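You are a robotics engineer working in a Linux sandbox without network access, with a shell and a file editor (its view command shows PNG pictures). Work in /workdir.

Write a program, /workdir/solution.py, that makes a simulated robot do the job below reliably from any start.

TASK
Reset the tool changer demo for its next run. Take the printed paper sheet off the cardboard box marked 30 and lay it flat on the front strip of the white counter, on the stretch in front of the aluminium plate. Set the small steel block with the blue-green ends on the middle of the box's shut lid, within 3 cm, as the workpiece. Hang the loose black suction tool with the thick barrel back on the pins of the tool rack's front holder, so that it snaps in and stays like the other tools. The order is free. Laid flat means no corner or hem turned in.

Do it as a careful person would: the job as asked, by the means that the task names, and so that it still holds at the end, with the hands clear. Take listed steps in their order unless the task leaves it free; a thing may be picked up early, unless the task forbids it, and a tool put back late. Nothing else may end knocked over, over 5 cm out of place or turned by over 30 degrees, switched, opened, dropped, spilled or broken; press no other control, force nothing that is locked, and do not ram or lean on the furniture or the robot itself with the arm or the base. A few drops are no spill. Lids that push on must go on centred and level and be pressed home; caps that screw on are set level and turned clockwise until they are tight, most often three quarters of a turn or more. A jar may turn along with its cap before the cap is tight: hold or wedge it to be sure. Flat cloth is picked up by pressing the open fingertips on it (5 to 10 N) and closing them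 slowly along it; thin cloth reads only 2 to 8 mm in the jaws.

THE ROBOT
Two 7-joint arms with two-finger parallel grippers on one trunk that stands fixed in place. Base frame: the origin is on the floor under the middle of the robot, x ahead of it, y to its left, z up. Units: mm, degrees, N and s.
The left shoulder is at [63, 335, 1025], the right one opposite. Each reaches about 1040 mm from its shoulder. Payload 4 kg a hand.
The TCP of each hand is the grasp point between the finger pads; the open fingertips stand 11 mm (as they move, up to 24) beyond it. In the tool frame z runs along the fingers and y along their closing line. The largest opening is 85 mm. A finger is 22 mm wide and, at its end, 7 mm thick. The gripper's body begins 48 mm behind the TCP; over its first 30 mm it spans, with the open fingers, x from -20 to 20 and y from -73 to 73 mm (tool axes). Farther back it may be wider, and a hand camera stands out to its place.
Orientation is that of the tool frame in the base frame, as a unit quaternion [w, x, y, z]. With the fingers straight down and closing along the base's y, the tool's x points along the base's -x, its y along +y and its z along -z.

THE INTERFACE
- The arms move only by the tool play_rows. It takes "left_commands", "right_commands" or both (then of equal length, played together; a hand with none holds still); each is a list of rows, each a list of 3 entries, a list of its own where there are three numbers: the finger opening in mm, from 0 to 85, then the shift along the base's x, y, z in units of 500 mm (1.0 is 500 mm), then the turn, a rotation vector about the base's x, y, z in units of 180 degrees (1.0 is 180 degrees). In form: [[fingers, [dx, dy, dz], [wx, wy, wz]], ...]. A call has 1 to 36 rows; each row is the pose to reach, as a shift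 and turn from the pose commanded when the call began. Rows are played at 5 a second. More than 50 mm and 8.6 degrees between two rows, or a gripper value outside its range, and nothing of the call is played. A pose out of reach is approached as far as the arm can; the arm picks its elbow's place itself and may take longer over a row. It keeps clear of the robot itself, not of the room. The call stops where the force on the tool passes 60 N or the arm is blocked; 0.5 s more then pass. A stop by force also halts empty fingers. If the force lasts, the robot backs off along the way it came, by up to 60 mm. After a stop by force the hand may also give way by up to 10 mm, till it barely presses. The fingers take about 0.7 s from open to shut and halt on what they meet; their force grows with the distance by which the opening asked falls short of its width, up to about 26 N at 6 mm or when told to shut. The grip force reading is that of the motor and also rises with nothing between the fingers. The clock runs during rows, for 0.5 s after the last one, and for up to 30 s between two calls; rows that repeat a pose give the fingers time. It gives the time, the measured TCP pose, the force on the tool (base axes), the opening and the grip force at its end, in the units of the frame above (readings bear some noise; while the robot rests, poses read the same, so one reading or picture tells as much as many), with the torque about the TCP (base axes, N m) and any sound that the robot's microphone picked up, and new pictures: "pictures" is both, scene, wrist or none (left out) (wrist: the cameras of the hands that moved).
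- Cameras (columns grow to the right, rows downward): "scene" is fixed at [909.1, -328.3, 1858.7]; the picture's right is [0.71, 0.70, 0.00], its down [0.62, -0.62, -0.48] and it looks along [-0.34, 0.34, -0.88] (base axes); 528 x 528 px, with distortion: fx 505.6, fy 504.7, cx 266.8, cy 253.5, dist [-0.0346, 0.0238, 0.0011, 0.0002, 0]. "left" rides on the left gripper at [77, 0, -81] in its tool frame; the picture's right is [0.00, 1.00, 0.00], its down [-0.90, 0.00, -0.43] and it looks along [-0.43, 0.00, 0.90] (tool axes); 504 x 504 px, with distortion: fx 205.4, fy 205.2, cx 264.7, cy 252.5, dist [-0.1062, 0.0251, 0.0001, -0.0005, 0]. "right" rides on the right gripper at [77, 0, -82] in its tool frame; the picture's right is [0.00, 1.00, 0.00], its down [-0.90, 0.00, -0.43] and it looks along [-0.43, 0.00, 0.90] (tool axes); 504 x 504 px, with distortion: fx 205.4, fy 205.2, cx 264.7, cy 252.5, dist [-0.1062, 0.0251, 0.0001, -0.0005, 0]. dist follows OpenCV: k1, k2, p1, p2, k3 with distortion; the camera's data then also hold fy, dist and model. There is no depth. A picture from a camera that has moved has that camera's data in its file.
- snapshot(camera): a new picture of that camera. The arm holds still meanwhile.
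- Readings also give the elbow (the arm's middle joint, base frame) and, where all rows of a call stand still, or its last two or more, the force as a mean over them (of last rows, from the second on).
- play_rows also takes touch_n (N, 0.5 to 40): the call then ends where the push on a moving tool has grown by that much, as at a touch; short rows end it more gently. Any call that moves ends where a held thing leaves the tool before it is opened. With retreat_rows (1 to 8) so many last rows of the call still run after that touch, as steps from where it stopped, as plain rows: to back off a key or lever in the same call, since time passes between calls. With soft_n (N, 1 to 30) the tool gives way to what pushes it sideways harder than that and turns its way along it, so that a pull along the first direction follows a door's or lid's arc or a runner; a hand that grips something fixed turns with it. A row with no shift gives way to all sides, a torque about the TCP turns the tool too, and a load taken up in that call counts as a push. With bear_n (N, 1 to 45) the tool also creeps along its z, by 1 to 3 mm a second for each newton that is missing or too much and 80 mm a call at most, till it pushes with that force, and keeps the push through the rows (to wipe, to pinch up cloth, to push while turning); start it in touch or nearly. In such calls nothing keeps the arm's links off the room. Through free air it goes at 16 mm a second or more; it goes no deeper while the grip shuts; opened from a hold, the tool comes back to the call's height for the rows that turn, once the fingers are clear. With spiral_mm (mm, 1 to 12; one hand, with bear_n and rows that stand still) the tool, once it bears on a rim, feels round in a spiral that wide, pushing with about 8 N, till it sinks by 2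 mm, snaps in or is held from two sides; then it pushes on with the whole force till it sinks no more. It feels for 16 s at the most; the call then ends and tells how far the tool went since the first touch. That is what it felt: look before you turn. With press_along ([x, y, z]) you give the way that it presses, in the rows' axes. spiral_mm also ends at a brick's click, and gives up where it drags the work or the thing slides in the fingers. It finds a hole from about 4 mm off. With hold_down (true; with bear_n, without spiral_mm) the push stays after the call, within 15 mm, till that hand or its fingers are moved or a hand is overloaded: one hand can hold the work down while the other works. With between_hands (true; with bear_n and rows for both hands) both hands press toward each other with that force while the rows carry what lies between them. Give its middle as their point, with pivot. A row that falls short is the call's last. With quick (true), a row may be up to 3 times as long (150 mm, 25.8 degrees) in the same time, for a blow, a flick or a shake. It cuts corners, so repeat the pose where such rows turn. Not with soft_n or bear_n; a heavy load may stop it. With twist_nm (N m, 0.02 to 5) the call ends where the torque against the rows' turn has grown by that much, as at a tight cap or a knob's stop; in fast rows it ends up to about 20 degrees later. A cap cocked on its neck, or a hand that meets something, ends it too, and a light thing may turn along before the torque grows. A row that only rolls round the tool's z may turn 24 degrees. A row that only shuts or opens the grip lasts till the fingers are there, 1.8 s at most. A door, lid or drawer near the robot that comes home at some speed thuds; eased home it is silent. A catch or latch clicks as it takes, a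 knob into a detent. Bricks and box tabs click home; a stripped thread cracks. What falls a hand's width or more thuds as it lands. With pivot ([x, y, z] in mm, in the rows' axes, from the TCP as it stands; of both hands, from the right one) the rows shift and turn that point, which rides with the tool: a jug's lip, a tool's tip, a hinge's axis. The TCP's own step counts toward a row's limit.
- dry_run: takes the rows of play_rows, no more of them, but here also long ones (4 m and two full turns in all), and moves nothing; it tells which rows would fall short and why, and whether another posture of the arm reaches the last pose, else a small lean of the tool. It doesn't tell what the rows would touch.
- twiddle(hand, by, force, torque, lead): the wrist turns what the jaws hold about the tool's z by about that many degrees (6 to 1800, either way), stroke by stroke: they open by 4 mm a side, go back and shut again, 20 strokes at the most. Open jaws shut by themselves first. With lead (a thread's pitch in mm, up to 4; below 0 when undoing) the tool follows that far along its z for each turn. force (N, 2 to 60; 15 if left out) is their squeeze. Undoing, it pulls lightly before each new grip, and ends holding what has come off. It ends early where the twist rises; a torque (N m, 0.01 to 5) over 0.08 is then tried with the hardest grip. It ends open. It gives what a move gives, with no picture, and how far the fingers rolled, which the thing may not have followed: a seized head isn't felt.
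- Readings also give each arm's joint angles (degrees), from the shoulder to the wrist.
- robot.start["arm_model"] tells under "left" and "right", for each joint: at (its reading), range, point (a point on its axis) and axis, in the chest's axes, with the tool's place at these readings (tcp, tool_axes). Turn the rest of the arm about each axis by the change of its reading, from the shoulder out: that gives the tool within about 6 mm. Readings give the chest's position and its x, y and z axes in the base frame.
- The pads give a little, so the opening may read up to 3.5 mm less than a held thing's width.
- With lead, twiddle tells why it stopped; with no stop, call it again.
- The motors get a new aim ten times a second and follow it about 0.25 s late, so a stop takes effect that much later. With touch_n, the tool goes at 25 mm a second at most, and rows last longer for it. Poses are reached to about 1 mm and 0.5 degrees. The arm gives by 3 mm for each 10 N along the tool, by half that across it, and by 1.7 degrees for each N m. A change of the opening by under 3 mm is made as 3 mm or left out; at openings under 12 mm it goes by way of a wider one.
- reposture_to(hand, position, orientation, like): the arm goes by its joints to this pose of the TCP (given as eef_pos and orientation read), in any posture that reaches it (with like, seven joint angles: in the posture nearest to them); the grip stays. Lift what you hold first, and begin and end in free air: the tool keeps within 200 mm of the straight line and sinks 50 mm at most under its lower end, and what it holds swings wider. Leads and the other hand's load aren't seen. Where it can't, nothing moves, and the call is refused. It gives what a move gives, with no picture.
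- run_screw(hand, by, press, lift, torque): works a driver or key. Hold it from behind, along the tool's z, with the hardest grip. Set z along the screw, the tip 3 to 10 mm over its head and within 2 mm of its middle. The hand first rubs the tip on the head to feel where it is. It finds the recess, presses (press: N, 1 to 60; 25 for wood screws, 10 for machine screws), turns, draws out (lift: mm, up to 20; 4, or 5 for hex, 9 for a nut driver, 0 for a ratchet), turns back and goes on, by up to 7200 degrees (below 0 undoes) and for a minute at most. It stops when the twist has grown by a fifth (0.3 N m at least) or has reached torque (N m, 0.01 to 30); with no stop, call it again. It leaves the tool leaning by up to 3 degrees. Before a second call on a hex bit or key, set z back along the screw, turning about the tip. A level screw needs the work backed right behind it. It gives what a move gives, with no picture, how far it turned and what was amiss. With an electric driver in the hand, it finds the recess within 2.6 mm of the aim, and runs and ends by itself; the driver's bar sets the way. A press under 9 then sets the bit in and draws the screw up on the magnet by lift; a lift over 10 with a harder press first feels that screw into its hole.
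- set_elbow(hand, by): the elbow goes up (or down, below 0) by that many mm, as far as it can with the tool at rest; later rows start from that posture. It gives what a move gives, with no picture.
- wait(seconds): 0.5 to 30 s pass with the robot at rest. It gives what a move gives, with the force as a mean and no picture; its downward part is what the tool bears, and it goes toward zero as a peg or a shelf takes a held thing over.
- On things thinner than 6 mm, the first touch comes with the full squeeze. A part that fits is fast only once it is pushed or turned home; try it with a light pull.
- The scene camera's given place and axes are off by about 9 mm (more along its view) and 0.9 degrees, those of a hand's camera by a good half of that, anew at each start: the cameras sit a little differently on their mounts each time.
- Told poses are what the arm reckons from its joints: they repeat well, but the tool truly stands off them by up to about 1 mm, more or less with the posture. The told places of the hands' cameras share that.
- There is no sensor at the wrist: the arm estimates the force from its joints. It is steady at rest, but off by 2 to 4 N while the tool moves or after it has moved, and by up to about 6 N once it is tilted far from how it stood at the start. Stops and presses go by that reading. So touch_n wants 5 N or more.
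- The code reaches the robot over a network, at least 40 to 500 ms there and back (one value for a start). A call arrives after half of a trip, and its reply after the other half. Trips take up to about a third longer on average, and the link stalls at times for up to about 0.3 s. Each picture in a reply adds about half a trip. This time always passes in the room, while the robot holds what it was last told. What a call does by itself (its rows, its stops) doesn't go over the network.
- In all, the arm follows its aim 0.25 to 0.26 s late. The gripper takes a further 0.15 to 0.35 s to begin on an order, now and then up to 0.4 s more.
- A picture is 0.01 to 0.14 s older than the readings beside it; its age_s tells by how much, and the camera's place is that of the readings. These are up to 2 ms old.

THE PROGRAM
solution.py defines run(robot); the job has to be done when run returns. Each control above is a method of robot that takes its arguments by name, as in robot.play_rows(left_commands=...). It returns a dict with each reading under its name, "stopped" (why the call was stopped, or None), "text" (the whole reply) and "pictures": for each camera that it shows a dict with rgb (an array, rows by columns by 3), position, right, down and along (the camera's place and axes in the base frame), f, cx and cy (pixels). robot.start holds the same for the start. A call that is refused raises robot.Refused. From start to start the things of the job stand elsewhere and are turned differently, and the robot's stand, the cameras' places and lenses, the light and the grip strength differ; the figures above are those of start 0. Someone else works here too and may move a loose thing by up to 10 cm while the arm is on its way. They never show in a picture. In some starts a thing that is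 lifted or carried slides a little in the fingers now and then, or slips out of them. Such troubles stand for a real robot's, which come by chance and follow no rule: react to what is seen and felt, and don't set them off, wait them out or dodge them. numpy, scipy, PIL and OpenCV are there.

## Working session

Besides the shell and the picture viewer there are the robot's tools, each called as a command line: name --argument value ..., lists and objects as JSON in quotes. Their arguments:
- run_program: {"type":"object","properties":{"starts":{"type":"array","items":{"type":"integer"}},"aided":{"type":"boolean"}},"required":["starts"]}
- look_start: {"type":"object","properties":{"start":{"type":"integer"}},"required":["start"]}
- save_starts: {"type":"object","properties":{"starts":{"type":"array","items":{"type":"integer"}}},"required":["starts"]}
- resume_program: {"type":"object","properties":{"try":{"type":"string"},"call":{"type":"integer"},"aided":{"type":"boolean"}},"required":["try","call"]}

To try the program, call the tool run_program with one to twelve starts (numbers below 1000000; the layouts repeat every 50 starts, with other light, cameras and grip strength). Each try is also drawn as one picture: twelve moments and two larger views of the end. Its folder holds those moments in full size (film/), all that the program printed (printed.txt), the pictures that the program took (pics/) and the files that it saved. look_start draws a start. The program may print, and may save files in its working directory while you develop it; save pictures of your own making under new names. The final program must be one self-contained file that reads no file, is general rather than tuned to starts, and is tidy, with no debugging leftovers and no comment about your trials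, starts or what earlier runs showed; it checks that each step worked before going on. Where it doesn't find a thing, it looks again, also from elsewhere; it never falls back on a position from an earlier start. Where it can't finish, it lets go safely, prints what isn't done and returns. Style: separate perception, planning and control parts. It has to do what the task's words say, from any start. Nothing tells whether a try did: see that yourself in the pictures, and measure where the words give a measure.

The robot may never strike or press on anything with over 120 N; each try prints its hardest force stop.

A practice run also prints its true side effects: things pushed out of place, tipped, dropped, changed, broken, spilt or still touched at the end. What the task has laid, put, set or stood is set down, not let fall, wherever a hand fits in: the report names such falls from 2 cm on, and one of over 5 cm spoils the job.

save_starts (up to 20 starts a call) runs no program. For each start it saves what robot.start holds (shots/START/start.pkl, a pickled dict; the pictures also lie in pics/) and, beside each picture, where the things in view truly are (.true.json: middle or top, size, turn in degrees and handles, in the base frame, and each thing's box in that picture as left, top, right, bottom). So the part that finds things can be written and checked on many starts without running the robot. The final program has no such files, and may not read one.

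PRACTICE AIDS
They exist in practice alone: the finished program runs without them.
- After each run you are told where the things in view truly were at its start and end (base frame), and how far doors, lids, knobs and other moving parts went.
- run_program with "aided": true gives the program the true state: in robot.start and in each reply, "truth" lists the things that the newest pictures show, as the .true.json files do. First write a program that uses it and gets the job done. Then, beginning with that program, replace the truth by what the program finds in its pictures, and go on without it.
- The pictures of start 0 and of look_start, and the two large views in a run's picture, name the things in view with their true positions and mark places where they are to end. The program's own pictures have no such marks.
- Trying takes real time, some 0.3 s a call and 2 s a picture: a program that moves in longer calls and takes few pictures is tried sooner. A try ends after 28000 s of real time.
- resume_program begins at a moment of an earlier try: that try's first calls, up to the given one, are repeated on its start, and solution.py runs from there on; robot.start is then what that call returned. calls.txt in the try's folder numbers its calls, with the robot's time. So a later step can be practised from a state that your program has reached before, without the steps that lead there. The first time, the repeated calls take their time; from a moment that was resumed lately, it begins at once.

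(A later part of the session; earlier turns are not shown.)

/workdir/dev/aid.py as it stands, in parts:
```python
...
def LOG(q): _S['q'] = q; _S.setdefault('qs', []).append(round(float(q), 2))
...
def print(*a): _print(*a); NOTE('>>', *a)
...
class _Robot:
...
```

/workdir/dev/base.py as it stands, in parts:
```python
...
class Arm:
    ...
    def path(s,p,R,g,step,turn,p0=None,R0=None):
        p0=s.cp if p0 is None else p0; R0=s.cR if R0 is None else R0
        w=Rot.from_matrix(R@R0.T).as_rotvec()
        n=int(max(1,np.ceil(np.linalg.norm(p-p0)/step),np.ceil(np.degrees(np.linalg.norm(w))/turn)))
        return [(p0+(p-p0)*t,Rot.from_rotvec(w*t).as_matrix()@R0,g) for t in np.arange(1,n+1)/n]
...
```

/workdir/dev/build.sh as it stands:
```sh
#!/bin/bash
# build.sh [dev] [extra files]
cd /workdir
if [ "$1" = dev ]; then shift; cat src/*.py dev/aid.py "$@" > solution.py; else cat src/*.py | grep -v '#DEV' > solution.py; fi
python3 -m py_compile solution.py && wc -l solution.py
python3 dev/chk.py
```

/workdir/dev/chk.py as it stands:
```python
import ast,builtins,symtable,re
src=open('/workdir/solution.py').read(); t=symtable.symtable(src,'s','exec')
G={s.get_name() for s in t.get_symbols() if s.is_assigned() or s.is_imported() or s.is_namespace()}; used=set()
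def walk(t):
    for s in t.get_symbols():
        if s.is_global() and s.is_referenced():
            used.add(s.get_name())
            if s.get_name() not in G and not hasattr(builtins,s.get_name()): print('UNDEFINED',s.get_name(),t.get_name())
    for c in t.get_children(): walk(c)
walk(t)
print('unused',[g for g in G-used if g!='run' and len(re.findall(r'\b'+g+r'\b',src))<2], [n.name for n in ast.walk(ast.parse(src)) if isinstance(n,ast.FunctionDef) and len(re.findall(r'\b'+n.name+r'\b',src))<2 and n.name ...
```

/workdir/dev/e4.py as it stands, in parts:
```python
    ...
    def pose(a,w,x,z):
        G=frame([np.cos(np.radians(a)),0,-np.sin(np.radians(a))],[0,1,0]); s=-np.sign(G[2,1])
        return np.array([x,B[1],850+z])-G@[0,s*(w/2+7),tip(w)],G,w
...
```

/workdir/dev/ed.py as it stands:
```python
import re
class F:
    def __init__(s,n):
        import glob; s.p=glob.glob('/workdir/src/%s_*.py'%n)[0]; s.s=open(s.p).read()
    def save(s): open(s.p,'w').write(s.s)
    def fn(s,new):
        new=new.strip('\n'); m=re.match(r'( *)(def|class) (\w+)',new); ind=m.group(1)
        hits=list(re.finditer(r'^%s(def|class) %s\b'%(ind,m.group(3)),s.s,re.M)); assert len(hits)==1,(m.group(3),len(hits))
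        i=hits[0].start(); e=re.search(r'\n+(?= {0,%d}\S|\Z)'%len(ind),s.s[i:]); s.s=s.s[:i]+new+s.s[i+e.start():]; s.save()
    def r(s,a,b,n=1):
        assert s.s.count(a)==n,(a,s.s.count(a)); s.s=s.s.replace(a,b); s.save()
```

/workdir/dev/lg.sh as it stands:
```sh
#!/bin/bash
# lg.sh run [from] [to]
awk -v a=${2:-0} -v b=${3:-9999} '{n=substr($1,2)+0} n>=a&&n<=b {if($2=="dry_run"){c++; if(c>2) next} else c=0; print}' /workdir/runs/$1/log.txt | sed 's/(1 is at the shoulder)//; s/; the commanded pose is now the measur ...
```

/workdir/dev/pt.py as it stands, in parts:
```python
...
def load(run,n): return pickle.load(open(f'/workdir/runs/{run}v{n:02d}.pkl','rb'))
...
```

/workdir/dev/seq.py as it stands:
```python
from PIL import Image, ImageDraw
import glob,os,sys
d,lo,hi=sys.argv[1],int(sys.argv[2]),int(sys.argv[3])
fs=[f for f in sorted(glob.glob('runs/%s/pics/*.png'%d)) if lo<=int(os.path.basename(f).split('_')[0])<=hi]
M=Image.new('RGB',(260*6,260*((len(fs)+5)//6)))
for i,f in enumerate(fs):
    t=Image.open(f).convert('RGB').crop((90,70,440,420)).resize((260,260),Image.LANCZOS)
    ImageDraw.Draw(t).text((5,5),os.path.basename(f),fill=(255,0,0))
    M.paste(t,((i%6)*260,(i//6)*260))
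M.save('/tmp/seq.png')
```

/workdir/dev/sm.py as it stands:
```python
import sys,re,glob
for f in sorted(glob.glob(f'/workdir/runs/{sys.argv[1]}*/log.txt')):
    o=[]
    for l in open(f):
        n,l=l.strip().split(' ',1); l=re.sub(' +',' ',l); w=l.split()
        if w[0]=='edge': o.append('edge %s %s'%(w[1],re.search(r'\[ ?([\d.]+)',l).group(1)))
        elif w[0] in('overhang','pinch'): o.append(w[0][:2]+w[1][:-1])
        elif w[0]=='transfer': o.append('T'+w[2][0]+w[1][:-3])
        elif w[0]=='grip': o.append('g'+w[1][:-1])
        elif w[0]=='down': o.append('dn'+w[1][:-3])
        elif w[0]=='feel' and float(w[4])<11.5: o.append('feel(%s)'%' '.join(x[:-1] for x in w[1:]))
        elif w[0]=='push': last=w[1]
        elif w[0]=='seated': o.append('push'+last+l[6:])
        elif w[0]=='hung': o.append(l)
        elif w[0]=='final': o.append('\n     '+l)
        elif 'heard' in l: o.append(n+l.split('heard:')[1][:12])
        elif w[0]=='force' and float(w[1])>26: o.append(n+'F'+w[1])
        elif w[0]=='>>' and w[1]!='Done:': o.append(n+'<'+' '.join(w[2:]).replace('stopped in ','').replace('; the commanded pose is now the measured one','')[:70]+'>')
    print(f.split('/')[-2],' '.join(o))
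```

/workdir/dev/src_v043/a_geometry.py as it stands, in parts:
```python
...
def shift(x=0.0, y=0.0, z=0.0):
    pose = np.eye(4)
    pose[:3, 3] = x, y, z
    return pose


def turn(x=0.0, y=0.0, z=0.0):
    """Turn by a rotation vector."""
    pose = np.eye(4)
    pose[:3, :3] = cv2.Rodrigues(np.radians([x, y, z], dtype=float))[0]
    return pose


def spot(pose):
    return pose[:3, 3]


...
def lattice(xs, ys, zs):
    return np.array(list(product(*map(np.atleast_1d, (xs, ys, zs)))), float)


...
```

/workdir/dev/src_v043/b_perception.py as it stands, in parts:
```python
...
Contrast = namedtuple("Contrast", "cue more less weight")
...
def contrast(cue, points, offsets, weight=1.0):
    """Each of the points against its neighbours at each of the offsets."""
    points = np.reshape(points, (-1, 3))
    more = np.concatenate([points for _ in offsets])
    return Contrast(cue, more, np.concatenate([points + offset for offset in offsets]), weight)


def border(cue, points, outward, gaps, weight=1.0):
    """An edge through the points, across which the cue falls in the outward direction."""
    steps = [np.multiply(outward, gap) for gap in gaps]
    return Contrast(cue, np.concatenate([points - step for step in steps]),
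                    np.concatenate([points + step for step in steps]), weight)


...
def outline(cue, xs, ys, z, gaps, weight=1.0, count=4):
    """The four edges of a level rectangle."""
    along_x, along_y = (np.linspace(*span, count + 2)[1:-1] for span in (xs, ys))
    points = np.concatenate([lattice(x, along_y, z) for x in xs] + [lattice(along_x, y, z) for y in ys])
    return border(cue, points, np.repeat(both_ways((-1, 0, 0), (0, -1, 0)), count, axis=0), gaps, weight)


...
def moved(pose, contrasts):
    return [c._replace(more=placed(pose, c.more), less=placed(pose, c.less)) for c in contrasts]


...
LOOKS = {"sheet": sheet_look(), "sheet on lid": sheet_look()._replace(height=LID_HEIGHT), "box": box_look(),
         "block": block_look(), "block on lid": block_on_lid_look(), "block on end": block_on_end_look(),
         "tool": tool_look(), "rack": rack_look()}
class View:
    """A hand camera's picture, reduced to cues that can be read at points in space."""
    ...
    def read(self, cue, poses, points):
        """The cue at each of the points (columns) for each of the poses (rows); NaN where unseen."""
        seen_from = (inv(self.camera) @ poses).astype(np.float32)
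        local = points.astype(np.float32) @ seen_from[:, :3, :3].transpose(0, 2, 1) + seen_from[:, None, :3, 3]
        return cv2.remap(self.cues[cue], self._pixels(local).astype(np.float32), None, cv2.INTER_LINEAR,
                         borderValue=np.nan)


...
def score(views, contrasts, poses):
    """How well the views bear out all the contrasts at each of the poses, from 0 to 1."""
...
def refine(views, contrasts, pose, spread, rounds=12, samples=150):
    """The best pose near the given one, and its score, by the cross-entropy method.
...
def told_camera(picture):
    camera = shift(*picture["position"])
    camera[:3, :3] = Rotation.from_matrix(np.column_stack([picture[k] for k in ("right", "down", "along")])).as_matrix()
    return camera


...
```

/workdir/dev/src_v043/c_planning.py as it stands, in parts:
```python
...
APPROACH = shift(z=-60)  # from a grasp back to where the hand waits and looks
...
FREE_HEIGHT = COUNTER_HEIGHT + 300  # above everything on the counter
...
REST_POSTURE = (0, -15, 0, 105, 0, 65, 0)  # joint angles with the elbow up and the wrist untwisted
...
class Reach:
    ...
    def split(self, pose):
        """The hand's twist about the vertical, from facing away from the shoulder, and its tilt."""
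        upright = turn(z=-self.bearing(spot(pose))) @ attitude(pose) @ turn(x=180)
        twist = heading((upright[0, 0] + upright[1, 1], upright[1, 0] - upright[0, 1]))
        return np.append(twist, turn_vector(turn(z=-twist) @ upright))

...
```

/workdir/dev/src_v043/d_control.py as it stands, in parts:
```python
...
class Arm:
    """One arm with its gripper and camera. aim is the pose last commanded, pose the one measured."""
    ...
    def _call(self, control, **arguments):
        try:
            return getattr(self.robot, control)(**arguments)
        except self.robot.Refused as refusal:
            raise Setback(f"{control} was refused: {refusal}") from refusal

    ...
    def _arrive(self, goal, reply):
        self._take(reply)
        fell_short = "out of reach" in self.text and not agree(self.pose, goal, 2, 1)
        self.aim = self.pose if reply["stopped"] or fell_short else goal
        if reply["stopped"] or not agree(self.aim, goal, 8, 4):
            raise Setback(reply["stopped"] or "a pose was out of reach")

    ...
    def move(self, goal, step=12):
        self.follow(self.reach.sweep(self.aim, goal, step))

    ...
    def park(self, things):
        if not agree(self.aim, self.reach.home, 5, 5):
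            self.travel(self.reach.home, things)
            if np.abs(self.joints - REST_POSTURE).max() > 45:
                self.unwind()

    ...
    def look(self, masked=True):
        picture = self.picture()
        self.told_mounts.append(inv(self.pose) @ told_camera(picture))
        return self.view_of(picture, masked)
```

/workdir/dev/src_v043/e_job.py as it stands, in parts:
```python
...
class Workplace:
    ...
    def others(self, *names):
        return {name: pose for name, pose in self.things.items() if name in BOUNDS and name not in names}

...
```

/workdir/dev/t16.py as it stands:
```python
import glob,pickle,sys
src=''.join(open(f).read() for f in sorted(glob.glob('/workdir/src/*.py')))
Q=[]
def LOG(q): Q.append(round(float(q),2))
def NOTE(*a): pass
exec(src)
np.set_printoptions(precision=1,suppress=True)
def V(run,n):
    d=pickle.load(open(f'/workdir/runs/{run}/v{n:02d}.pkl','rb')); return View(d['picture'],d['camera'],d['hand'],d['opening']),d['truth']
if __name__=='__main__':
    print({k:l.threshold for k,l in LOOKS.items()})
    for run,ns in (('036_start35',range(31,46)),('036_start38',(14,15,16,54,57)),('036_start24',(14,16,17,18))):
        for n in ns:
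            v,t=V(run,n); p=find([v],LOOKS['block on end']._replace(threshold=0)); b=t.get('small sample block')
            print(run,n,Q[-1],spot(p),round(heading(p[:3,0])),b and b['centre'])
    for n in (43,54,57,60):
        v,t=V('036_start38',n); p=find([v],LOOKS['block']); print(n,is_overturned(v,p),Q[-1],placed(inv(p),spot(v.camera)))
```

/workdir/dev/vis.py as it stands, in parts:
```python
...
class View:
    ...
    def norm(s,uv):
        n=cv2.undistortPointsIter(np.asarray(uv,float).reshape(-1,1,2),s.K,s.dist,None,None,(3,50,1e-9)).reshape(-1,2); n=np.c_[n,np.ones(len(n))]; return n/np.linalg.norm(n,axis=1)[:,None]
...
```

```bash
cd /workdir && cp dev/solution_v043.py solution.py && python3 dev/sm.py 044 | cut -c1-1500
```

```text
044_start4002 edge 0.91 468.9 ov-2.0 ov30.5 pi1.6 Tr22 g46.8 dn917 Tr55 g47.1 dn875 g46.8 [346]<a pose was out of reach.> dn874 g46.8 [380]<a pose was out of reach.> dn874 g46.8 [414]<a pose was out of reach.> dn874 g46.8 [449]<a pose was out of reach.> dn874 g46.8 [483]<a pose was out of reach.> dn874 g46.8 [517]<a pose was out of reach.> dn875 g46.8 [551]<a pose was out of reach.> dn874 g46.8 [586]<a pose was out of reach.> dn875 g47.1 [620]<a pose was out of reach.> dn874 g46.8 [654]<a pose was out of reach.> dn874 g46.8 [688]<a pose was out of reach.> dn874 g47.1 [722]<a pose was out of reach.> dn874 g47.1 [756]<a pose was out of reach.> dn874 g46.8 [790]<a pose was out of reach.> dn874 g47.1 [824]<a pose was out of reach.> dn875 g46.8 [858]<a pose was out of reach.> dn874 g46.8 [892]<a pose was out of reach.> dn873 g46.8 feel( -0.1 0.4 8.7) feel( -0.2 0.3 5.9) [948] snap push18 [-0.7 0.9 2.8 -0. 0.9 0.3] hung [-1.6 2.2 2. 0.6 0.2 -0.2] 
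     final [11. 1. 0.] 853.00 1.00 [1. 0. 9.] 0 [ -3. -52. -2.] 45
044_start4013 edge 0.91 423.6 ov-2.0 ov31.9 pi1.2 Tr15 g0.0 [90]<the block is not in the fingers.> Tr15 g46.7 dn919 Tr-9 g48.4 dn877 Tr-5 g47.6 dn878 g48.1 feel(1.5 -0.1 -0.9 10.2) [244] snap push18 [-0.5 -2.6 3. 1.8 0.3 -0.2] hung [-2. 2.2 1.9 1.4 -0.9 0.4] hung [-2. 2. 2. 1.4 -0.8 0.5] 
     final [16. 5. 0.] 852.00 1.00 [ 1. -1. 9.] 0 [ -3. -52. -2.] 45
```

```bash
cd /workdir && dev/lg.sh 044_start4002 128 362 | cut -c1-200; awk '{n=substr($1,2)+0} n>=95&&n<=348' runs/044_start4002/joints.txt | sed 's/  */ /g; s/\.//g' | awk 'NR%4==0' | tail -22; echo; dev/lg.sh 044_start4013 76 112; python3 dev/seq.py 043_start4013 107 250
```

```text
[132] see tool pic 19 [0.83] [ 770.5 -263. 874. ] yaw -182.64 roll -0.00 pitch 0.00 err [0.5 3. 0. ] (-90.0, 1)
[135] see tool pic 20 [0.68] [ 770.1 -265.4 876. ] yaw -180.11 roll 0.31 pitch -1.06 err [0.1 0.6 2. ] (-90.0, 1)
[136] dry_run right (row 14: joint 6, 7 at its end ; short by 17.0 mm and 22.0 degrees; another posture of the arm reaches the last pose)
[137] dry_run right (row 2: joint 6, 7 at its end ; short by 15.0 mm and 13.0 degrees; another posture of the arm reaches the last pose)
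[308] transfer 55.92 right [ 1.4 -52. 8.2 7.6 7.6 89.8] [ 633. -225.4 874. 4.6 9.6 -50.8]
[311] there tool 0.73 3.05 5.55
[312] in 0.74 0.13
[313] grip 47.10
[324] down 875.26
[335] see tool pic 22 [0.77] [ 604.9 -247. 874. ] yaw -53.42 roll -0.00 pitch 0.00 err [-1.1 1. 0. ] (39.0, 11)
[338] see tool pic 23 [0.62] [ 605. -246.8 875.2] yaw -51.43 roll 12.35 pitch -0.69 err [-1. 1.2 1.2] (39.0, 11)
[341] there tool 0.64 0.72 2.50
[342] in 0.36 0.08
[343] grip 46.80
[345] see tool pic 25 [0.68] [ 604.8 -247.6 889.2] yaw -50.79 roll 12.43 pitch -0.29 err [-1.2 1.4 1.2] (39.0, 11)
[345] in hand [-0.3 -0.8 -0.5 0.1 0. 0.6]
[346] play_rows right hand out of reach, approached as far as the arm can: row 10 (row 10: joint 7 at its end ; short by 15.0 mm and 6.0 degrees)
[346] >> Setback: a pose was out of reach.
[358] down 874.75
[98] right [837 95 968] [ 34 68 -19 23 -128 -58 129] [ 386 -116 1183] w 468
[102] right [837 96 960] [ 34 69 -19 23 -128 -58 128] [ 387 -116 1180] w 468
[106] right [837 96 952] [ 34 68 -19 25 -128 -56 127] [ 388 -117 1181] w 468
[110] right [837 96 943] [ 34 69 -19 26 -127 -56 126] [ 389 -117 1179] w 468
[114] right [838 96 943] [ 34 69 -19 26 -127 -56 126] [ 389 -117 1179] w 477
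[118] right [838 96 943] [ 34 69 -19 26 -127 -56 126] [ 389 -117 1179] w 617
[123] right [ 400 -380 1150] [-101 32 -130 103 -143 -76 149] [ 4 -542 1384] w 852
[134] right [ 692 -351 916] [ -41 86 -96 45 -141 -88 170] [ 366 -617 1062] w 852
[314] right [ 769 -249 899] [ -8 65 -54 42 -130 -79 64] [ 433 -391 1210] w 471
[318] right [ 594 -260 891] [ -27 82 -103 64 -113 -105 175] [ 425 -529 1092] w 471
[322] right [ 595 -261 883] [ -27 82 -103 64 -112 -104 175] [ 425 -530 1087] w 471
[326] right [ 594 -260 883] [ -27 82 -103 64 -112 -104 175] [ 425 -530 1088] w 480
[330] right [ 594 -260 883] [ -27 82 -103 64 -112 -104 175] [ 425 -530 1088] w 620
[337] right [ 613 -201 929] [ 10 64 -57 52 -111 -111 152] [ 430 -276 1217] w 849
[344] right [ 625 -228 902] [ -14 59 -70 76 -113 -85 163] [ 404 -427 1248] w 468

[76] see sheet pic 14 [0.32, 0.85] [571.9 6.1 850. ] yaw -0.28 err [0.9 1.1 0. ] 
[79] see box pic 15 [0.53] [796.1 45.4 918. ] yaw 0.10 err [1.1 0.4 0. ] (-90.0, None)
[79] see block None pic 15 [0.28]
[84] see block pic 16 [0.57] [ 493.9 -639.3 859. ] yaw -202.38 err [-134.1 -385.3 0. ] (-161.0, 0)
[85] transfer 15.50 right [ 4.6 -0. 27.2 39. -0. 175.7] [ 796.1 45.4 918. -0. -0. -165.5]
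[88] there block 0.59 3.84 2.91
[89] in 0.43 0.23
[90] grip 0.00
[90] >> Setback: the block is not in the fingers.
[99] see box pic 18 [0.13, 0.53] [795.8 45. 918. ] yaw 0.58 err [ 0.8 -0. 0. ] (-90.0, None)
[99] see block None pic 18 [0.29]
```

View /tmp/seq.png

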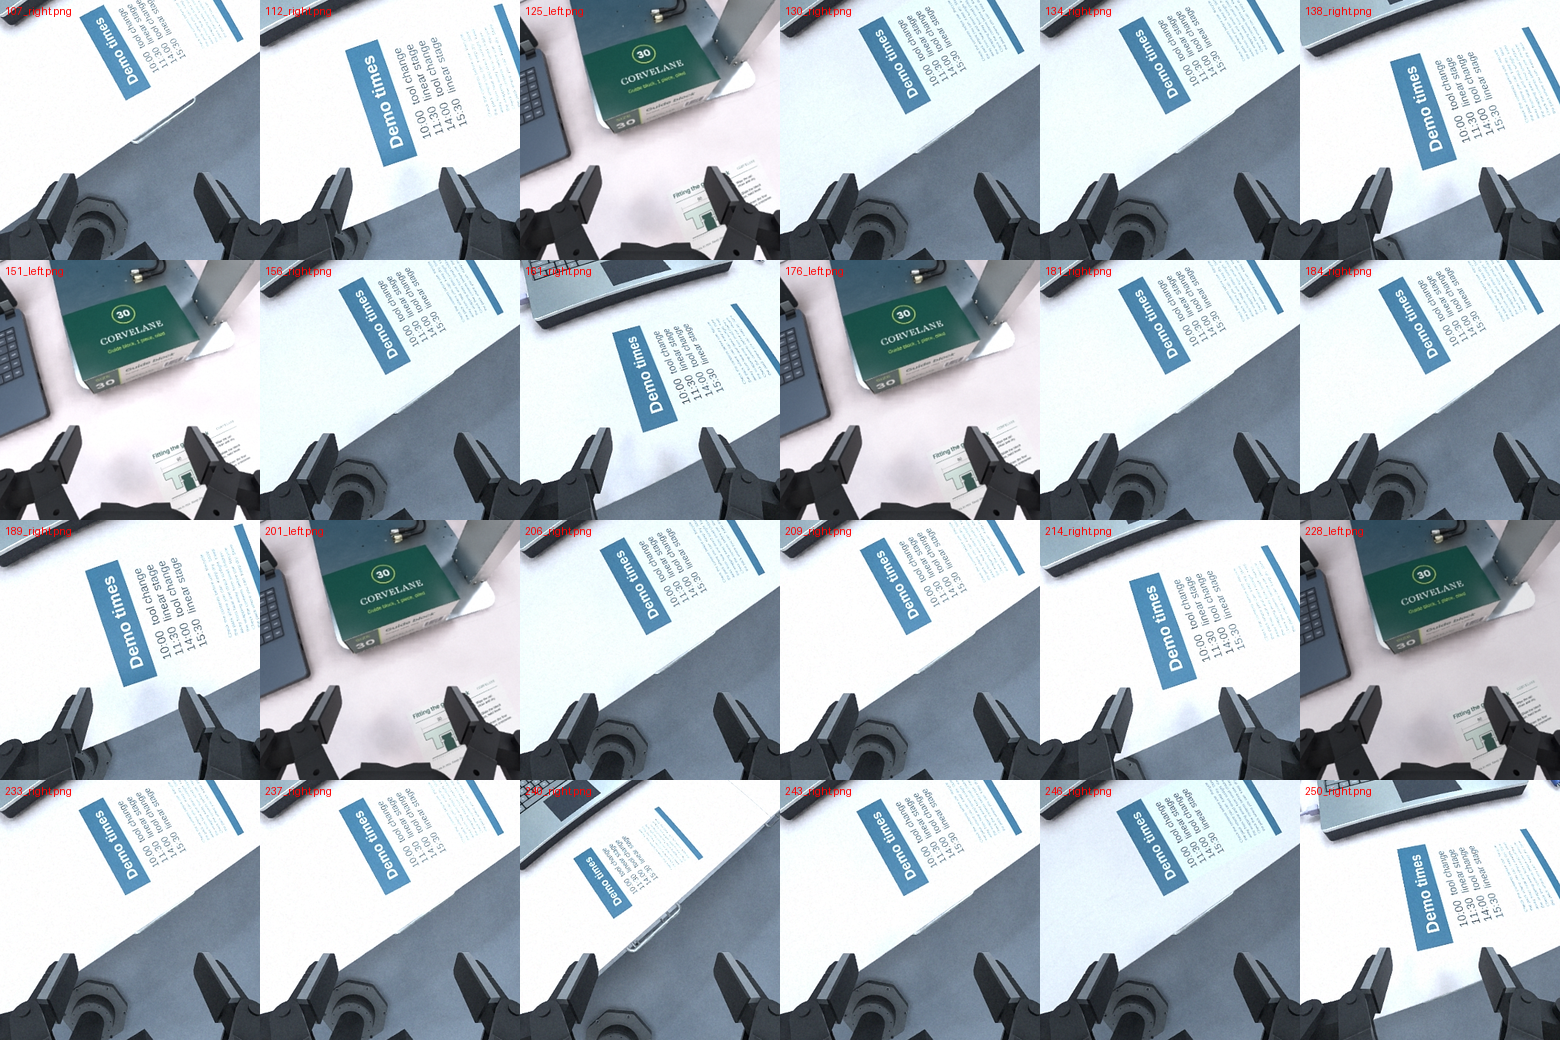

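```bash
cd /workdir && sed -n '121,130p' runs/044_start4002/calls.txt; awk '{n=substr($1,2)+0} n>=90&&n<=131' runs/044_start4002/joints.txt | sed 's/  */ /g; s/\.//g' | sed -n '1,5p;30,40p'; grep -l -i refus runs/04[34]*/calls.txt runs/03[459]*/calls.txt | wc -l
cat > dev/x4.py <<'E'

def _run(robot):
    arm = Arm(robot, 'right')
    print(arm.joints, spot(arm.pose))
    def rep(pose, like):
        q = np.roll(Rotation.from_matrix(pose[:3, :3]).as_quat(), 1)
        try:
            arm._arrive(pose, arm._call("reposture_to", hand='right', position=spot(pose).tolist(), orientation=q.tolist(), like=[float(a) for a in like]))
            print('ok', spot(pose), arm.joints); return True
        except Setback as s: print(spot(pose), np.array(like), s)
    home = arm.reach.home
    rest = np.array(REST_POSTURE)
    if rep(home, rest): return
    rep(home, np.r_[rest[:4], arm.joints[4:]])
    if rep(home, rest): return
    rep(home, (rest + arm.joints) / 2)
    if rep(home, rest): return
    if rep(shift(z=120) @ home, rest): return
def run(robot): _run(_Robot(robot))
E
dev/build.sh dev dev/x4.py
```

```text
121 203.2 s dry_run
122 210.4 s play_rows
123 211.4 s play_rows
124 211.5 s dry_run
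125 215.3 s play_rows
126 215.4 s snapshot
127 216.3 s dry_run
128 220.0 s play_rows
129 220.2 s dry_run
130 223.1 s play_rows
[91] right [ 653 -368 876] [-52 52 -47 100 -17 20 82] [ 256 -592 1289] w 663
[92] right [ 653 -369 876] [-52 52 -47 100 -17 20 82] [ 256 -592 1289] w 468
[93] right [ 654 -369 891] [-52 50 -47 99 -17 21 80] [ 251 -585 1300] w 468
[94] right [759 96 974] [ 36 55 -14 51 -126 -50 112] [ 339 -132 1270] w 468
[95] right [837 97 973] [ 34 68 -20 21 -129 -59 130] [ 386 -114 1181] w 468
[120] right [795 96 982] [ 34 60 -19 40 -125 -55 119] [ 363 -132 1240] w 645
[122] right [ 400 -380 1150] [-101 32 -130 103 -143 -76 149] [ 4 -542 1384] w 852
[123] right [ 400 -380 1150] [-101 32 -130 103 -143 -76 149] [ 4 -542 1384] w 852
[126] left [739 125 986] [ 1 36 -22 104 -24 -21 32] [ 305 331 1367] w 849
[129] left [ 400 380 1150] [ 4 -15 13 105 -1 65 9] [ -44 343 1432] w 849
[131] right [ 656 -307 1003] [ -31 47 -71 75 -127 -73 146] [ 317 -495 1314] w 852
0
1552 solution.py
unused [] []
```

resume_program --try "044_start4002" --call 124

```text
start 4002: the program ran to its end; ended at 234 s after 3 calls; force stops 0; side effects: none; picture: runs/045_start4002/film.png
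truly, at the start (base frame, mm): printed paper sheet middle [845.0, 95.0, 918.0], its own corners [[791.0, 177.0, 918.0], [792.0, 13.0, 920.0], [899.0, 13.0, 918.0], [898.0, 178.0, 919.0]], 100% lying open; counter front strip top [605.0, 120.0, 850.0], turned -90.0 degrees; small sample block middle [659.0, -365.0, 859.0], turned -138.0 degrees; box top top [846.0, 95.0, 918.0], turned -90.0 degrees; front tool holder middle [873.0, -90.0, 1028.0], turned 87.0 degrees
truly, at the end (base frame, mm): printed paper sheet middle [616.0, 51.0, 850.0], its own corners [[563.0, 134.0, 851.0], [562.0, -31.0, 853.0], [669.0, -32.0, 850.0], [670.0, 133.0, 851.0]], 100% lying open; counter front strip top [605.0, 120.0, 850.0], turned -90.0 degrees; small sample block middle [846.0, 95.0, 927.0], turned -180.0 degrees; box top top [845.0, 95.0, 918.0], turned -90.0 degrees; front tool holder middle [873.0, -90.0, 1028.0], turned 87.0 degrees
truly, parts that move: white cardboard box lid turns from 0 (shut) to 165 (open) degrees: -0 at the start, -0 to -0 on the way, -0 at the end; grey laptop ctrl key slides from 0 (shut) to 2 (open) mm: -0 at the start, -0 to -0 on the way, -0 at the end; grey laptop caps key slides from 0 (shut) to 2 (open) mm: -0 at the start, -0 to -0 on the way, -0 at the end; dark laptop right key slides from 0 (shut) to 2 (open) mm: -0 at the start, -0 to -0 on the way, -0 at the end; dark laptop down key slides from 0 (shut) to 2 (open) mm: -0 at the start, -0 to -0 on the way, -0 at the end; dark laptop end key slides from 0 (shut) to 2 (open) mm: -0 at the start, -0 to -0 on the way, -0 at the end; dark laptop up key slides from 0 (shut) to 2 (open) mm: -0 at the start, -0 to -0 on the way, -0 at the end; dark laptop left key slides from 0 (shut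) to 2 (open) mm: -0 at the start, -0 to -0 on the way, -0 at the end
[-100.7   32.  -130.   103.2 -143.   -76.3  149. ] [ 399.9 -380.  1149.5]
[ 400. -380. 1150.] [  0 -15   0 105   0  65   0] reposture_to was refused: it found no way there; nothing moved
ok [ 400. -380. 1150.] [  57.7  -25.2   41.3  105.5 -155.4  -69.9  160.6]
ok [ 400. -380. 1150.] [  2.1 -14.3  11.1 104.5  -1.2  64.8   9.8]
```

```bash
cd /workdir && cp dev/solution_v043.py solution.py; cat dev/kin.py | head -40; nproc
```

```text
class Kin:
    def __init__(s,start,side):
        m=start['arm_model'][side]; s.at=np.array(m['at']); s.rng=np.array(m['range']); s.pt=np.array(m['point']); s.ax=np.array([unit(a) for a in m['axis']])
        s.tcp=np.array(m['tcp']); s.R0=np.array(m['tool_axes']).T; s.o=np.array(start['chest position']); s.C=np.array(start['chest axes']).T
        s.K=[np.array([[0,-a[2],a[1]],[a[2],0,-a[0]],[-a[1],a[0],0]]) for a in s.ax]; s.K2=[k@k for k in s.K]
    def fk(s,q):
        R=s.C.copy(); t=s.o.copy(); P=np.empty((7,3)); A=np.empty((7,3)); d=np.radians(q-s.at); I=np.eye(3)
        for i in range(7):
            P[i]=R@s.pt[i]+t; A[i]=R@s.ax[i]
            R=R@(I+np.sin(d[i])*s.K[i]+(1-np.cos(d[i]))*s.K2[i]); t=P[i]-R@s.pt[i]
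        return R@s.tcp+t,R@s.R0,P,A
    def ik(s,p,R,q0,margin=4,it=60):
        q=np.array(q0,float); lo=s.rng[:,0]+margin; hi=s.rng[:,1]-margin; q=np.clip(q,lo,hi)
        for _ in range(it):
            x,M,P,A=s.fk(q); e=np.r_[p-x,300*cv2.Rodrigues(R@M.T)[0].ravel()]
            if np.linalg.norm(e)<.5: return q
            J=np.vstack([np.cross(A,x-P).T,300*A.T])
            for k in range(2):
                dq=np.degrees(J.T@np.linalg.solve(J@J.T+100*np.eye(6),e))
                st=((q<=lo)&(dq<0))|((q>=hi)&(dq>0))
                if not st.any(): break
                J[:,st]=0
            q=np.clip(q+dq*min(1,20/(1e-9+np.abs(dq).max())),lo,hi)
    def margin(s,q): return np.min(np.minimum(q-s.rng[:,0],s.rng[:,1]-q))
2
```

```bash
cd /workdir && cat > /tmp/e.py <<'E'
import sys; sys.path.insert(0,'dev')
from ed import F
F('d').fn('''
    def unwind(self):
        """Draw the hand into free air and go home by the joints, which undoes any twist of the arm."""
        x, _, z = spot(self.aim)
        with suppress(Setback):
            self.move(shift(min(0, 450 - x), 0, max(0, FREE_HEIGHT - z)) @ self.aim, step=25)
        if self.pose[2, 3] < FREE_HEIGHT - 60 or self._take_posture(REST_POSTURE):
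            return
        arm_first, wrist_first = (*REST_POSTURE[:4], *self.joints[4:]), (*self.joints[:4], *REST_POSTURE[4:])
        for halfway in (arm_first, wrist_first):
            if self._take_posture(halfway) and self._take_posture(REST_POSTURE):
                return

    def _take_posture(self, joints):
        """Go home in the posture nearest to these joint angles; tells whether there was a way."""
        home = self.reach.home
        orientation = np.roll(Rotation.from_matrix(home[:3, :3]).as_quat(), 1)
        try:
            self._arrive(home, self._call("reposture_to", hand=self.side, position=spot(home).tolist(),
                                          orientation=orientation.tolist(), like=list(map(float, joints))))
        except Setback:
            return False
        return True
''')
e=F('e')
e.r('''and draw that hand clear."""''','''and take that hand home."""''')
e.r('''            arm.move(shift(z=15) @ arm.aim @ APPROACH)
''','''            arm.move(shift(z=15) @ arm.aim @ APPROACH)
            arm.park(self.others())
''')
E
python3 /tmp/e.py
python3 - <<'E'
import glob,re,numpy as np
P=[];N=[]
for f in sorted(glob.glob('/workdir/runs/0[2-4]*/log.txt')):
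    if f.split('/')[-2]<'026': continue
    for l in open(f):
        m=re.match(r'\[\d+\] see block pic (\d+) \[(.*?)\] \[(.*?)\] yaw \S+(?: err \[(.*?)\])?',l)
        if m:
            q=float(m.group(2).split(',')[-1]); c=np.array(m.group(3).split(),float)
            if c[2]>870: continue
            if m.group(4) and np.linalg.norm(np.array(m.group(4).split(),float))<15: P.append((q,int(m.group(1))))
            elif c[1]<-480: N.append((q,f.split('/')[-2],int(m.group(1))))
P=np.array(P)
print(len(P),'survey',np.percentile(P[P[:,1]==3,0],[0,5,25,50]),'close',np.percentile(P[P[:,1]>3,0],[0,2,5,10,25,50]))
print(N)
E
ls runs/0[234]*/v*.pkl | wc -l; ls runs/034_*/pics/*.json runs/035_*/pics/*.json runs/039_*/pics/*.json runs/043_*/pics/*.json | wc -l; cat runs/043_start4013/pics/107_right.json | tr -d ' \n'
```

```text
369 survey [0.48   0.5135 0.5875 0.65  ] close [0.58 0.65 0.7  0.75 0.82 0.86]
[(0.52, '028_start1016', 3), (0.57, '030_start1005', 3), (0.53, '031_start1016', 3), (0.47, '036_start24', 3), (0.47, '037_start24', 3), (0.46, '038_start24', 3), (0.53, '042_start3009', 3), (0.52, '044_start4013', 3), (0.57, '044_start4013', 16)]
3855
2064
{"position":[426.8,-595.5,1079.2],"right":[-0.5617,-0.8273,0.0108],"down":[-0.8271,0.5618,0.0146],"along":[-0.0181,-0.0007,-0.9998],"f":205.4,"cx":264.7,"cy":252.5,"fy":205.2,"dist":[-0.1062,0.0251,0.0001,-0.0005,0],"model":"radial","age_s":0.027}
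```

```bash
cd /workdir && cat > dev/t18.py <<'E'
import sys; sys.path.insert(0,'/workdir/dev')
from t16 import *
import re,json,os
from PIL import Image
def variant(kind):
    end = lattice(21, (-10, -3, 3, 10), 17.5)
    side = lattice((-21, 21), (3, 10), 17.5)
    base=[contrast("teal", end, [(-12, 0, 0), (22, 0, -12)]),
        outline("teal", (17.5, 24.3), (-15, 15), 18, (2, 3.3), 0.5),
        Contrast("bare", lattice((-24, -8, 8, 24), 44, 5), end, 0.5),
        Contrast("bare", lattice(46, (-30, -10, 10, 30), 5), end, 0.5)]
    if kind==0: base.append(contrast("teal", end, [np.sign(end) * (0, 22, 0)], 0.5))
    if kind==1: base.append(contrast("teal", side, [(0, 22, 0)], 0.5))
    if kind==2: base.append(contrast("teal", side, [(0, 22, 0)], 1))
    if kind==3: base.append(contrast("teal", side, [(0, 20, 0),(0,30,0)], 1))
    return LOOKS['block']._replace(contrasts=base+moved(turn(z=180),base),threshold=0)
L=[variant(k) for k in range(4)]
pos=[];neg=[]
for f in sorted(glob.glob('/workdir/runs/0[2-4]*/log.txt')):
    run=f.split('/')[-2]
    if run<'026': continue
    for l in open(f):
        m=re.match(r'\[\d+\] see block pic (\d+) \[(.*?)\] \[(.*?)\] yaw (\S+)(?: err \[(.*?)\])?',l)
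        if m:
            c=np.array(m.group(3).split(),float)
            if c[2]>870: continue
            pose=shift(c[0],c[1],850)@turn(z=float(m.group(4)))
            if m.group(5) and np.linalg.norm(np.array(m.group(5).split(),float))<15: pos.append((run,int(m.group(1)),pose))
            elif c[1]<-480: neg.append((run,int(m.group(1)),pose))
R=[]
for run,n,pose in pos:
    if n==3 or not os.path.exists(f'/workdir/runs/{run}/v{n:02d}.pkl'): continue
    v,_=V(run,n); R.append([refine([v],l.contrasts,pose,(1,1,0,0,0,2),5,60)[1] for l in L])
R=np.array(R); np.set_printoptions(precision=2)
print(len(R)); print(np.percentile(R,[0,1,2,5,10,50],axis=0).T)
def best(v,pose,l):
    seeds=np.array([pose@shift(x,y)@turn(z=a) for x,y,a in lattice(range(-72,73,6),range(-120,121,6),range(0,180,10))])
    s=np.concatenate([score([v],l.contrasts,c) for c in np.array_split(seeds,4)])
    return max(refine([v],l.contrasts,seeds[i],(3,3,0,0,0,5))[1] for i in np.argsort(-s)[:6])
for run,n,pose in neg:
    v,_=V(run,n); print(run,n,np.array([best(v,pose,l) for l in L]))
v0,_=V('044_start4013',16); corr=inv(told_camera(v0.picture))@v0.camera; pose=neg[-1][2]
for n in (104,107,112,130,138,240,246):
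    p=json.load(open(f'/workdir/runs/043_start4013/pics/{n}_right.json')); p['rgb']=np.array(Image.open(f'/workdir/runs/043_start4013/pics/{n}_right.png').convert('RGB'))
    v=View(p,told_camera(p)@corr); print(n,np.array([best(v,pose,l) for l in L]))
E
time python3 dev/t18.py
```

```text
321
[[0.58 0.6  0.65 0.7  0.75 0.86]
 [0.58 0.6  0.65 0.7  0.75 0.86]
 [0.6  0.62 0.65 0.72 0.75 0.86]
 [0.6  0.62 0.65 0.72 0.75 0.86]]
028_start1016 3 [0.18 0.21 0.23 0.23]
030_start1005 3 [0.51 0.49 0.53 0.53]
031_start1016 3 [0.18 0.21 0.24 0.24]
036_start24 3 [0.47 0.47 0.49 0.5 ]
037_start24 3 [0.47 0.47 0.49 0.5 ]
038_start24 3 [0.45 0.46 0.49 0.49]
042_start3009 3 [0.48 0.48 0.5  0.51]
044_start4013 3 [0.4  0.41 0.4  0.38]
044_start4013 16 [0.57 0.57 0.6  0.61]
104 [0.56 0.56 0.6  0.6 ]
107 [0.58 0.57 0.6  0.62]
112 [0.61 0.61 0.65 0.65]
130 [0.56 0.56 0.58 0.6 ]
138 [0.61 0.61 0.63 0.65]
240 [0.57 0.57 0.58 0.61]
246 [0.58 0.58 0.61 0.62]
real	2m10.227s
user	1m50.962s
sys	0m1.419s
```

```bash
cd /workdir && cat > dev/t19.py <<'E'
import sys; sys.path.insert(0,'/workdir/dev')
from t16 import *
import re,json,os,time
from PIL import Image
exec(open('/workdir/dev/t18.py').read().split("L=[variant")[1].split('\n',1)[1].split('R=[]')[0])
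np.set_printoptions(precision=2)
OFF=np.array([turn(z=angle) @ shift(x, y) for angle, x, y in lattice(range(0, 180, 4), range(-60, 61, 20), range(-24, 25, 4))])
def stripe(v,block,h):
    half = [border("teal", lattice((x - 10, x, x + 10), h, 0), (0, 1, 0), (4, 7)) for x in (-45, -15, 15, 45)]
    return score([v], half + moved(turn(z=180), half), block@OFF).max()
H=(15,18,21,24)
for run,n,pose in neg:
    v,_=V(run,n); print(run,n,spot(pose),np.array([stripe(v,pose,h) for h in H]))
v0,_=V('044_start4013',16); corr=inv(told_camera(v0.picture))@v0.camera; pose=neg[-1][2]
for n in (104,107,112,130,138,240,246):
    p=json.load(open(f'/workdir/runs/043_start4013/pics/{n}_right.json')); p['rgb']=np.array(Image.open(f'/workdir/runs/043_start4013/pics/{n}_right.png').convert('RGB'))
    v=View(p,told_camera(p)@corr); print(n,np.array([stripe(v,pose,h) for h in H]))
t=time.time();R=[]
for run,n,pose in pos:
    if os.path.exists(f'/workdir/runs/{run}/v{n:02d}.pkl'): R.append(stripe(V(run,n)[0],pose,21))
print(len(R),np.percentile(R,[50,90,99,100]),(time.time()-t)/len(R))
E
time python3 dev/t19.py
```

```text
028_start1016 3 [ 443.9 -519.9  850. ] [0.11 0.12 0.12 0.11]
030_start1005 3 [ 491.7 -521.4  850. ] [0.29 0.36 0.36 0.3 ]
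031_start1016 3 [ 444.  -519.5  850. ] [0.12 0.13 0.13 0.12]
036_start24 3 [ 544.  -573.9  850. ] [0.62 0.84 0.83 0.63]
037_start24 3 [ 544.  -573.8  850. ] [0.62 0.84 0.82 0.63]
038_start24 3 [ 543.  -574.1  850. ] [0.58 0.83 0.8  0.59]
042_start3009 3 [ 492.  -571.1  850. ] [0.6  0.78 0.73 0.58]
044_start4013 3 [ 477.5 -629.1  850. ] [0.41 0.56 0.57 0.48]
044_start4013 16 [ 493.9 -639.3  850. ] [0.36 0.83 0.94 0.9 ]
104 [0.35 0.84 0.94 0.9 ]
107 [0.36 0.85 0.96 0.92]
112 [0.23 0.91 0.96 0.94]
130 [0.33 0.78 0.93 0.85]
138 [0.23 0.91 0.96 0.95]
240 [0.43 0.86 0.96 0.89]
246 [0.3  0.74 0.93 0.83]
369 [0.12 0.17 0.2  0.26] 0.08906324962936443
real	0m37.833s
user	0m33.291s
sys	0m0.401s
```

```bash
cd /workdir && cat > /tmp/e.py <<'E'
import sys; sys.path.insert(0,'dev')
from ed import F
b=F('b')
b.r('''def find(views, look):
''','''def is_on_stripe(views, pose):
    """Whether a long blue-green stripe runs through that place; such print can pass for the block's ends."""
    half = [border("teal", lattice((x - 10, x, x + 10), 21, 0), (0, 1, 0), (4, 7)) for x in (-45, -15, 15, 45)]
    poses = [pose @ turn(z=angle) @ shift(x, y)
             for angle, x, y in lattice(range(0, 180, 4), range(-60, 61, 20), range(-24, 25, 4))]
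    return score(views, half + moved(turn(z=180), half), poses).max() > 0.5


def find(views, look):
''')
b.r('''    pose, quality = best_of(refine(views, look.contrasts, guess, spread) for guess, _ in guesses[:6])
    LOG(quality)  #DEV
    return pose if quality > look.threshold else None
''','''    fits = [refine(views, look.contrasts, guess, spread) for guess, _ in ranked(guesses)[:6]]
    LOG(best_of(fits)[1])  #DEV
    for pose, quality in ranked(fits):
        if quality > look.threshold and not (look.cue == "teal" and is_on_stripe(views, pose)):
            return pose
    return None
''')
b.r('''    guesses.sort(key=lambda guess: -guess[1])
''','')
b.r('''def best_of(fits):
    return max(fits, key=lambda fit: fit[1])
''','''def ranked(fits):
    return sorted(fits, key=lambda fit: -fit[1])


def best_of(fits):
    return ranked(fits)[0]
''')
E
python3 /tmp/e.py && dev/build.sh dev
```

```text
1559 solution.py
unused [] []
```

run_program --starts '[4002,4013,3033,3014]' --aided true

```text
start 4002: the program ran to its end; ended at 391 s after 210 calls; force stops 0; side effects: none; picture: runs/046_start4002/film.png
truly, at the start (base frame, mm): printed paper sheet middle [845.0, 95.0, 918.0], its own corners [[791.0, 177.0, 918.0], [792.0, 13.0, 920.0], [899.0, 13.0, 918.0], [898.0, 178.0, 919.0]], 100% lying open; counter front strip top [605.0, 120.0, 850.0], turned -90.0 degrees; small sample block middle [659.0, -365.0, 859.0], turned -138.0 degrees; box top top [846.0, 95.0, 918.0], turned -90.0 degrees; front tool holder middle [873.0, -90.0, 1028.0], turned 87.0 degrees
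truly, at the end (base frame, mm): printed paper sheet middle [616.0, 50.0, 850.0], its own corners [[563.0, 133.0, 850.0], [561.0, -32.0, 853.0], [668.0, -33.0, 850.0], [670.0, 132.0, 851.0]], 100% lying open; counter front strip top [605.0, 120.0, 850.0], turned -90.0 degrees; small sample block middle [846.0, 95.0, 927.0], turned -179.0 degrees; box top top [845.0, 95.0, 918.0], turned -90.0 degrees; front tool holder middle [873.0, -90.0, 1028.0], turned 87.0 degrees
truly, parts that move: white cardboard box lid turns from 0 (shut) to 165 (open) degrees: -0 at the start, -0 to -0 on the way, -0 at the end; grey laptop ctrl key slides from 0 (shut) to 2 (open) mm: -0 at the start, -0 to -0 on the way, -0 at the end; dark laptop right key slides from 0 (shut) to 2 (open) mm: -0 at the start, -0 to -0 on the way, -0 at the end; dark laptop down key slides from 0 (shut) to 2 (open) mm: -0 at the start, -0 to -0 on the way, -0 at the end; dark laptop end key slides from 0 (shut) to 2 (open) mm: -0 at the start, -0 to -0 on the way, -0 at the end; dark laptop up key slides from 0 (shut) to 2 (open) mm: -0 at the start, -0 to -0 on the way, -0 at the end; dark laptop left key slides from 0 (shut) to 2 (open) mm: -0 at the start, -0 to -0 on the way, -0 at the end; dark laptop pgdn key slides from 0 (shut) to 2 (open) mm: -0 at the start, -0 to -0 on the way, -0 at the end
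Done: the sheet is laid flat on the counter's front strip
Done: the block is set on the middle of the box's lid
Done: the suction tool is snapped onto the rack's front holder

start 4013: the program ran to its end; ended at 411 s after 234 calls; force stops 0; side effects: none; picture: runs/046_start4013/film.png
truly, at the start (base frame, mm): printed paper sheet middle [795.0, 45.0, 918.0], its own corners [[741.0, 127.0, 918.0], [742.0, -37.0, 920.0], [849.0, -37.0, 918.0], [848.0, 128.0, 919.0]], 100% lying open; counter front strip top [555.0, 70.0, 850.0], turned -90.0 degrees; small sample block middle [628.0, -254.0, 859.0], turned -161.0 degrees; box top top [796.0, 45.0, 918.0], turned -90.0 degrees; front tool holder middle [823.0, -140.0, 1028.0], turned 87.0 degrees
truly, at the end (base frame, mm): printed paper sheet middle [572.0, 6.0, 850.0], its own corners [[519.0, 89.0, 850.0], [518.0, -76.0, 852.0], [625.0, -77.0, 850.0], [626.0, 88.0, 851.0]], 100% lying open; counter front strip top [555.0, 70.0, 850.0], turned -90.0 degrees; small sample block middle [796.0, 44.0, 927.0], turned -165.0 degrees; box top top [795.0, 45.0, 918.0], turned -90.0 degrees; front tool holder middle [823.0, -140.0, 1028.0], turned 87.0 degrees
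truly, parts that move: white cardboard box lid turns from 0 (shut) to 165 (open) degrees: -0 at the start, -0 to -0 on the way, -0 at the end; grey laptop ctrl key slides from 0 (shut) to 2 (open) mm: -0 at the start, -0 to -0 on the way, -0 at the end; grey laptop caps key slides from 0 (shut) to 2 (open) mm: -0 at the start, -0 to -0 on the way, -0 at the end; dark laptop right key slides from 0 (shut) to 2 (open) mm: -0 at the start, -0 to -0 on the way, -0 at the end; dark laptop down key slides from 0 (shut) to 2 (open) mm: -0 at the start, -0 to -0 on the way, -0 at the end; dark laptop up key slides from 0 (shut) to 2 (open) mm: -0 at the start, -0 to -0 on the way, -0 at the end; dark laptop end key slides from 0 (shut) to 2 (open) mm: -0 at the start, -0 to -0 on the way, -0 at the end; dark laptop left key slides from 0 (shut) to 2 (open) mm: -0 at the start, -0 to -0 on the way, -0 at the end
Done: the sheet is laid flat on the counter's front strip
Done: the block is set on the middle of the box's lid
Done: the suction tool is snapped onto the rack's front holder

start 3033: the program ran to its end; ended at 452 s after 203 calls; force stops 0; side effects: none; picture: runs/046_start3033/film.png
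truly, at the start (base frame, mm): printed paper sheet middle [845.0, 145.0, 918.0], its own corners [[791.0, 227.0, 918.0], [792.0, 63.0, 920.0], [899.0, 63.0, 918.0], [898.0, 228.0, 919.0]], 100% lying open; counter front strip top [605.0, 170.0, 850.0], turned -90.0 degrees; small sample block middle [638.0, -223.0, 859.0], turned -69.0 degrees; box top top [846.0, 145.0, 918.0], turned -90.0 degrees; front tool holder middle [873.0, -40.0, 1028.0], turned 87.0 degrees
truly, at the end (base frame, mm): printed paper sheet middle [617.0, 103.0, 850.0], its own corners [[563.0, 186.0, 850.0], [564.0, 21.0, 852.0], [671.0, 21.0, 850.0], [670.0, 186.0, 851.0]], 100% lying open; counter front strip top [605.0, 170.0, 850.0], turned -90.0 degrees; small sample block middle [847.0, 146.0, 927.0], turned 0.0 degrees; box top top [845.0, 145.0, 918.0], turned -90.0 degrees; front tool holder middle [873.0, -40.0, 1028.0], turned 87.0 degrees; demo flyer middle [585.0, -630.0, 850.0], its own corners [[500.0, -727.0, 850.0], [647.0, -742.0, 850.0], [669.0, -533.0, 850.0], [522.0, -518.0, 850.0]], 100% lying open
truly, parts that move: white cardboard box lid turns from 0 (shut) to 165 (open) degrees: -0 at the start, -0 to -0 on the way, -0 at the end; grey laptop ctrl key slides from 0 (shut) to 2 (open) mm: -0 at the start, -0 to -0 on the way, -0 at the end; grey laptop shift key slides from 0 (shut) to 2 (open) mm: -0 at the start, -0 to -0 on the way, -0 at the end; grey laptop caps key slides from 0 (shut) to 2 (open) mm: -0 at the start, -0 to -0 on the way, -0 at the end; dark laptop right key slides from 0 (shut) to 2 (open) mm: -0 at the start, -0 to -0 on the way, -0 at the end; dark laptop down key slides from 0 (shut) to 2 (open) mm: -0 at the start, -0 to -0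 on the way, -0 at the end; dark laptop end key slides from 0 (shut) to 2 (open) mm: -0 at the start, -0 to -0 on the way, -0 at the end; dark laptop up key slides from 0 (shut) to 2 (open) mm: -0 at the start, -0 to -0 on the way, -0 at the end
Done: the sheet is laid flat on the counter's front strip
Done: the block is set on the middle of the box's lid
Done: the suction tool is snapped onto the rack's front holder

start 3014: the program ran to its end; ended at 630 s after 321 calls; force stops 0; side effects: none; picture: runs/046_start3014/film.png
truly, at the start (base frame, mm): printed paper sheet middle [745.0, 95.0, 918.0], its own corners [[691.0, 178.0, 918.0], [692.0, 13.0, 920.0], [799.0, 13.0, 918.0], [798.0, 178.0, 919.0]], 100% lying open; counter front strip top [505.0, 120.0, 850.0], turned -90.0 degrees; small sample block middle [624.0, 41.0, 859.0], turned 168.0 degrees; box top top [746.0, 95.0, 918.0], turned -90.0 degrees; front tool holder middle [773.0, -90.0, 1028.0], turned 87.0 degrees
truly, at the end (base frame, mm): printed paper sheet middle [516.0, 46.0, 850.0], its own corners [[463.0, 129.0, 850.0], [463.0, -36.0, 852.0], [570.0, -36.0, 850.0], [570.0, 129.0, 851.0]], 100% lying open; counter front strip top [505.0, 120.0, 850.0], turned -90.0 degrees; small sample block middle [743.0, 99.0, 927.0], turned 1.0 degrees; box top top [745.0, 95.0, 918.0], turned -90.0 degrees; front tool holder middle [773.0, -90.0, 1028.0], turned 87.0 degrees; grey laptop network plug middle [695.0, -477.0, 862.0], turned 1.0 degrees; demo flyer middle [485.0, -680.0, 850.0], its own corners [[400.0, -777.0, 850.0], [548.0, -792.0, 850.0], [570.0, -583.0, 850.0], [422.0, -568.0, 850.0]], 100% lying open; grey laptop ctrl key middle [722.0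, -512.0, 873.0], slid to -0.0 (shut 0.0, open 2.0)
truly, parts that move: white cardboard box lid turns from 0 (shut) to 165 (open) degrees: -0 at the start, -0 to -0 on the way, -0 at the end; grey laptop ctrl key slides from 0 (shut) to 2 (open) mm: -0 at the start, -0 to -0 on the way, -0 at the end; dark laptop right key slides from 0 (shut) to 2 (open) mm: -0 at the start, -0 to -0 on the way, -0 at the end; dark laptop down key slides from 0 (shut) to 2 (open) mm: -0 at the start, -0 to -0 on the way, -0 at the end; dark laptop up key slides from 0 (shut) to 2 (open) mm: -0 at the start, -0 to -0 on the way, -0 at the end; dark laptop end key slides from 0 (shut) to 2 (open) mm: -0 at the start, -0 to -0 on the way, -0 at the end; dark laptop left key slides from 0 (shut) to 2 (open) mm: -0 at the start, -0 to -0 on the way, -0 at the end; dark laptop shift key slides from 0 (shut) to 2 (open) mm: -0 at the start, -0 to -0 on the way, -0 at the end
Setback: stopped in row 6 (left hand): the held thing left the tool; the commanded pose is now the measured one.
Setback: stopped in row 8 (right hand): the held thing left the tool; the commanded pose is now the measured one.
Done: the sheet is laid flat on the counter's front strip
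Done: the block is set on the middle of the box's lid
Done: the suction tool is snapped onto the rack's front holder
```

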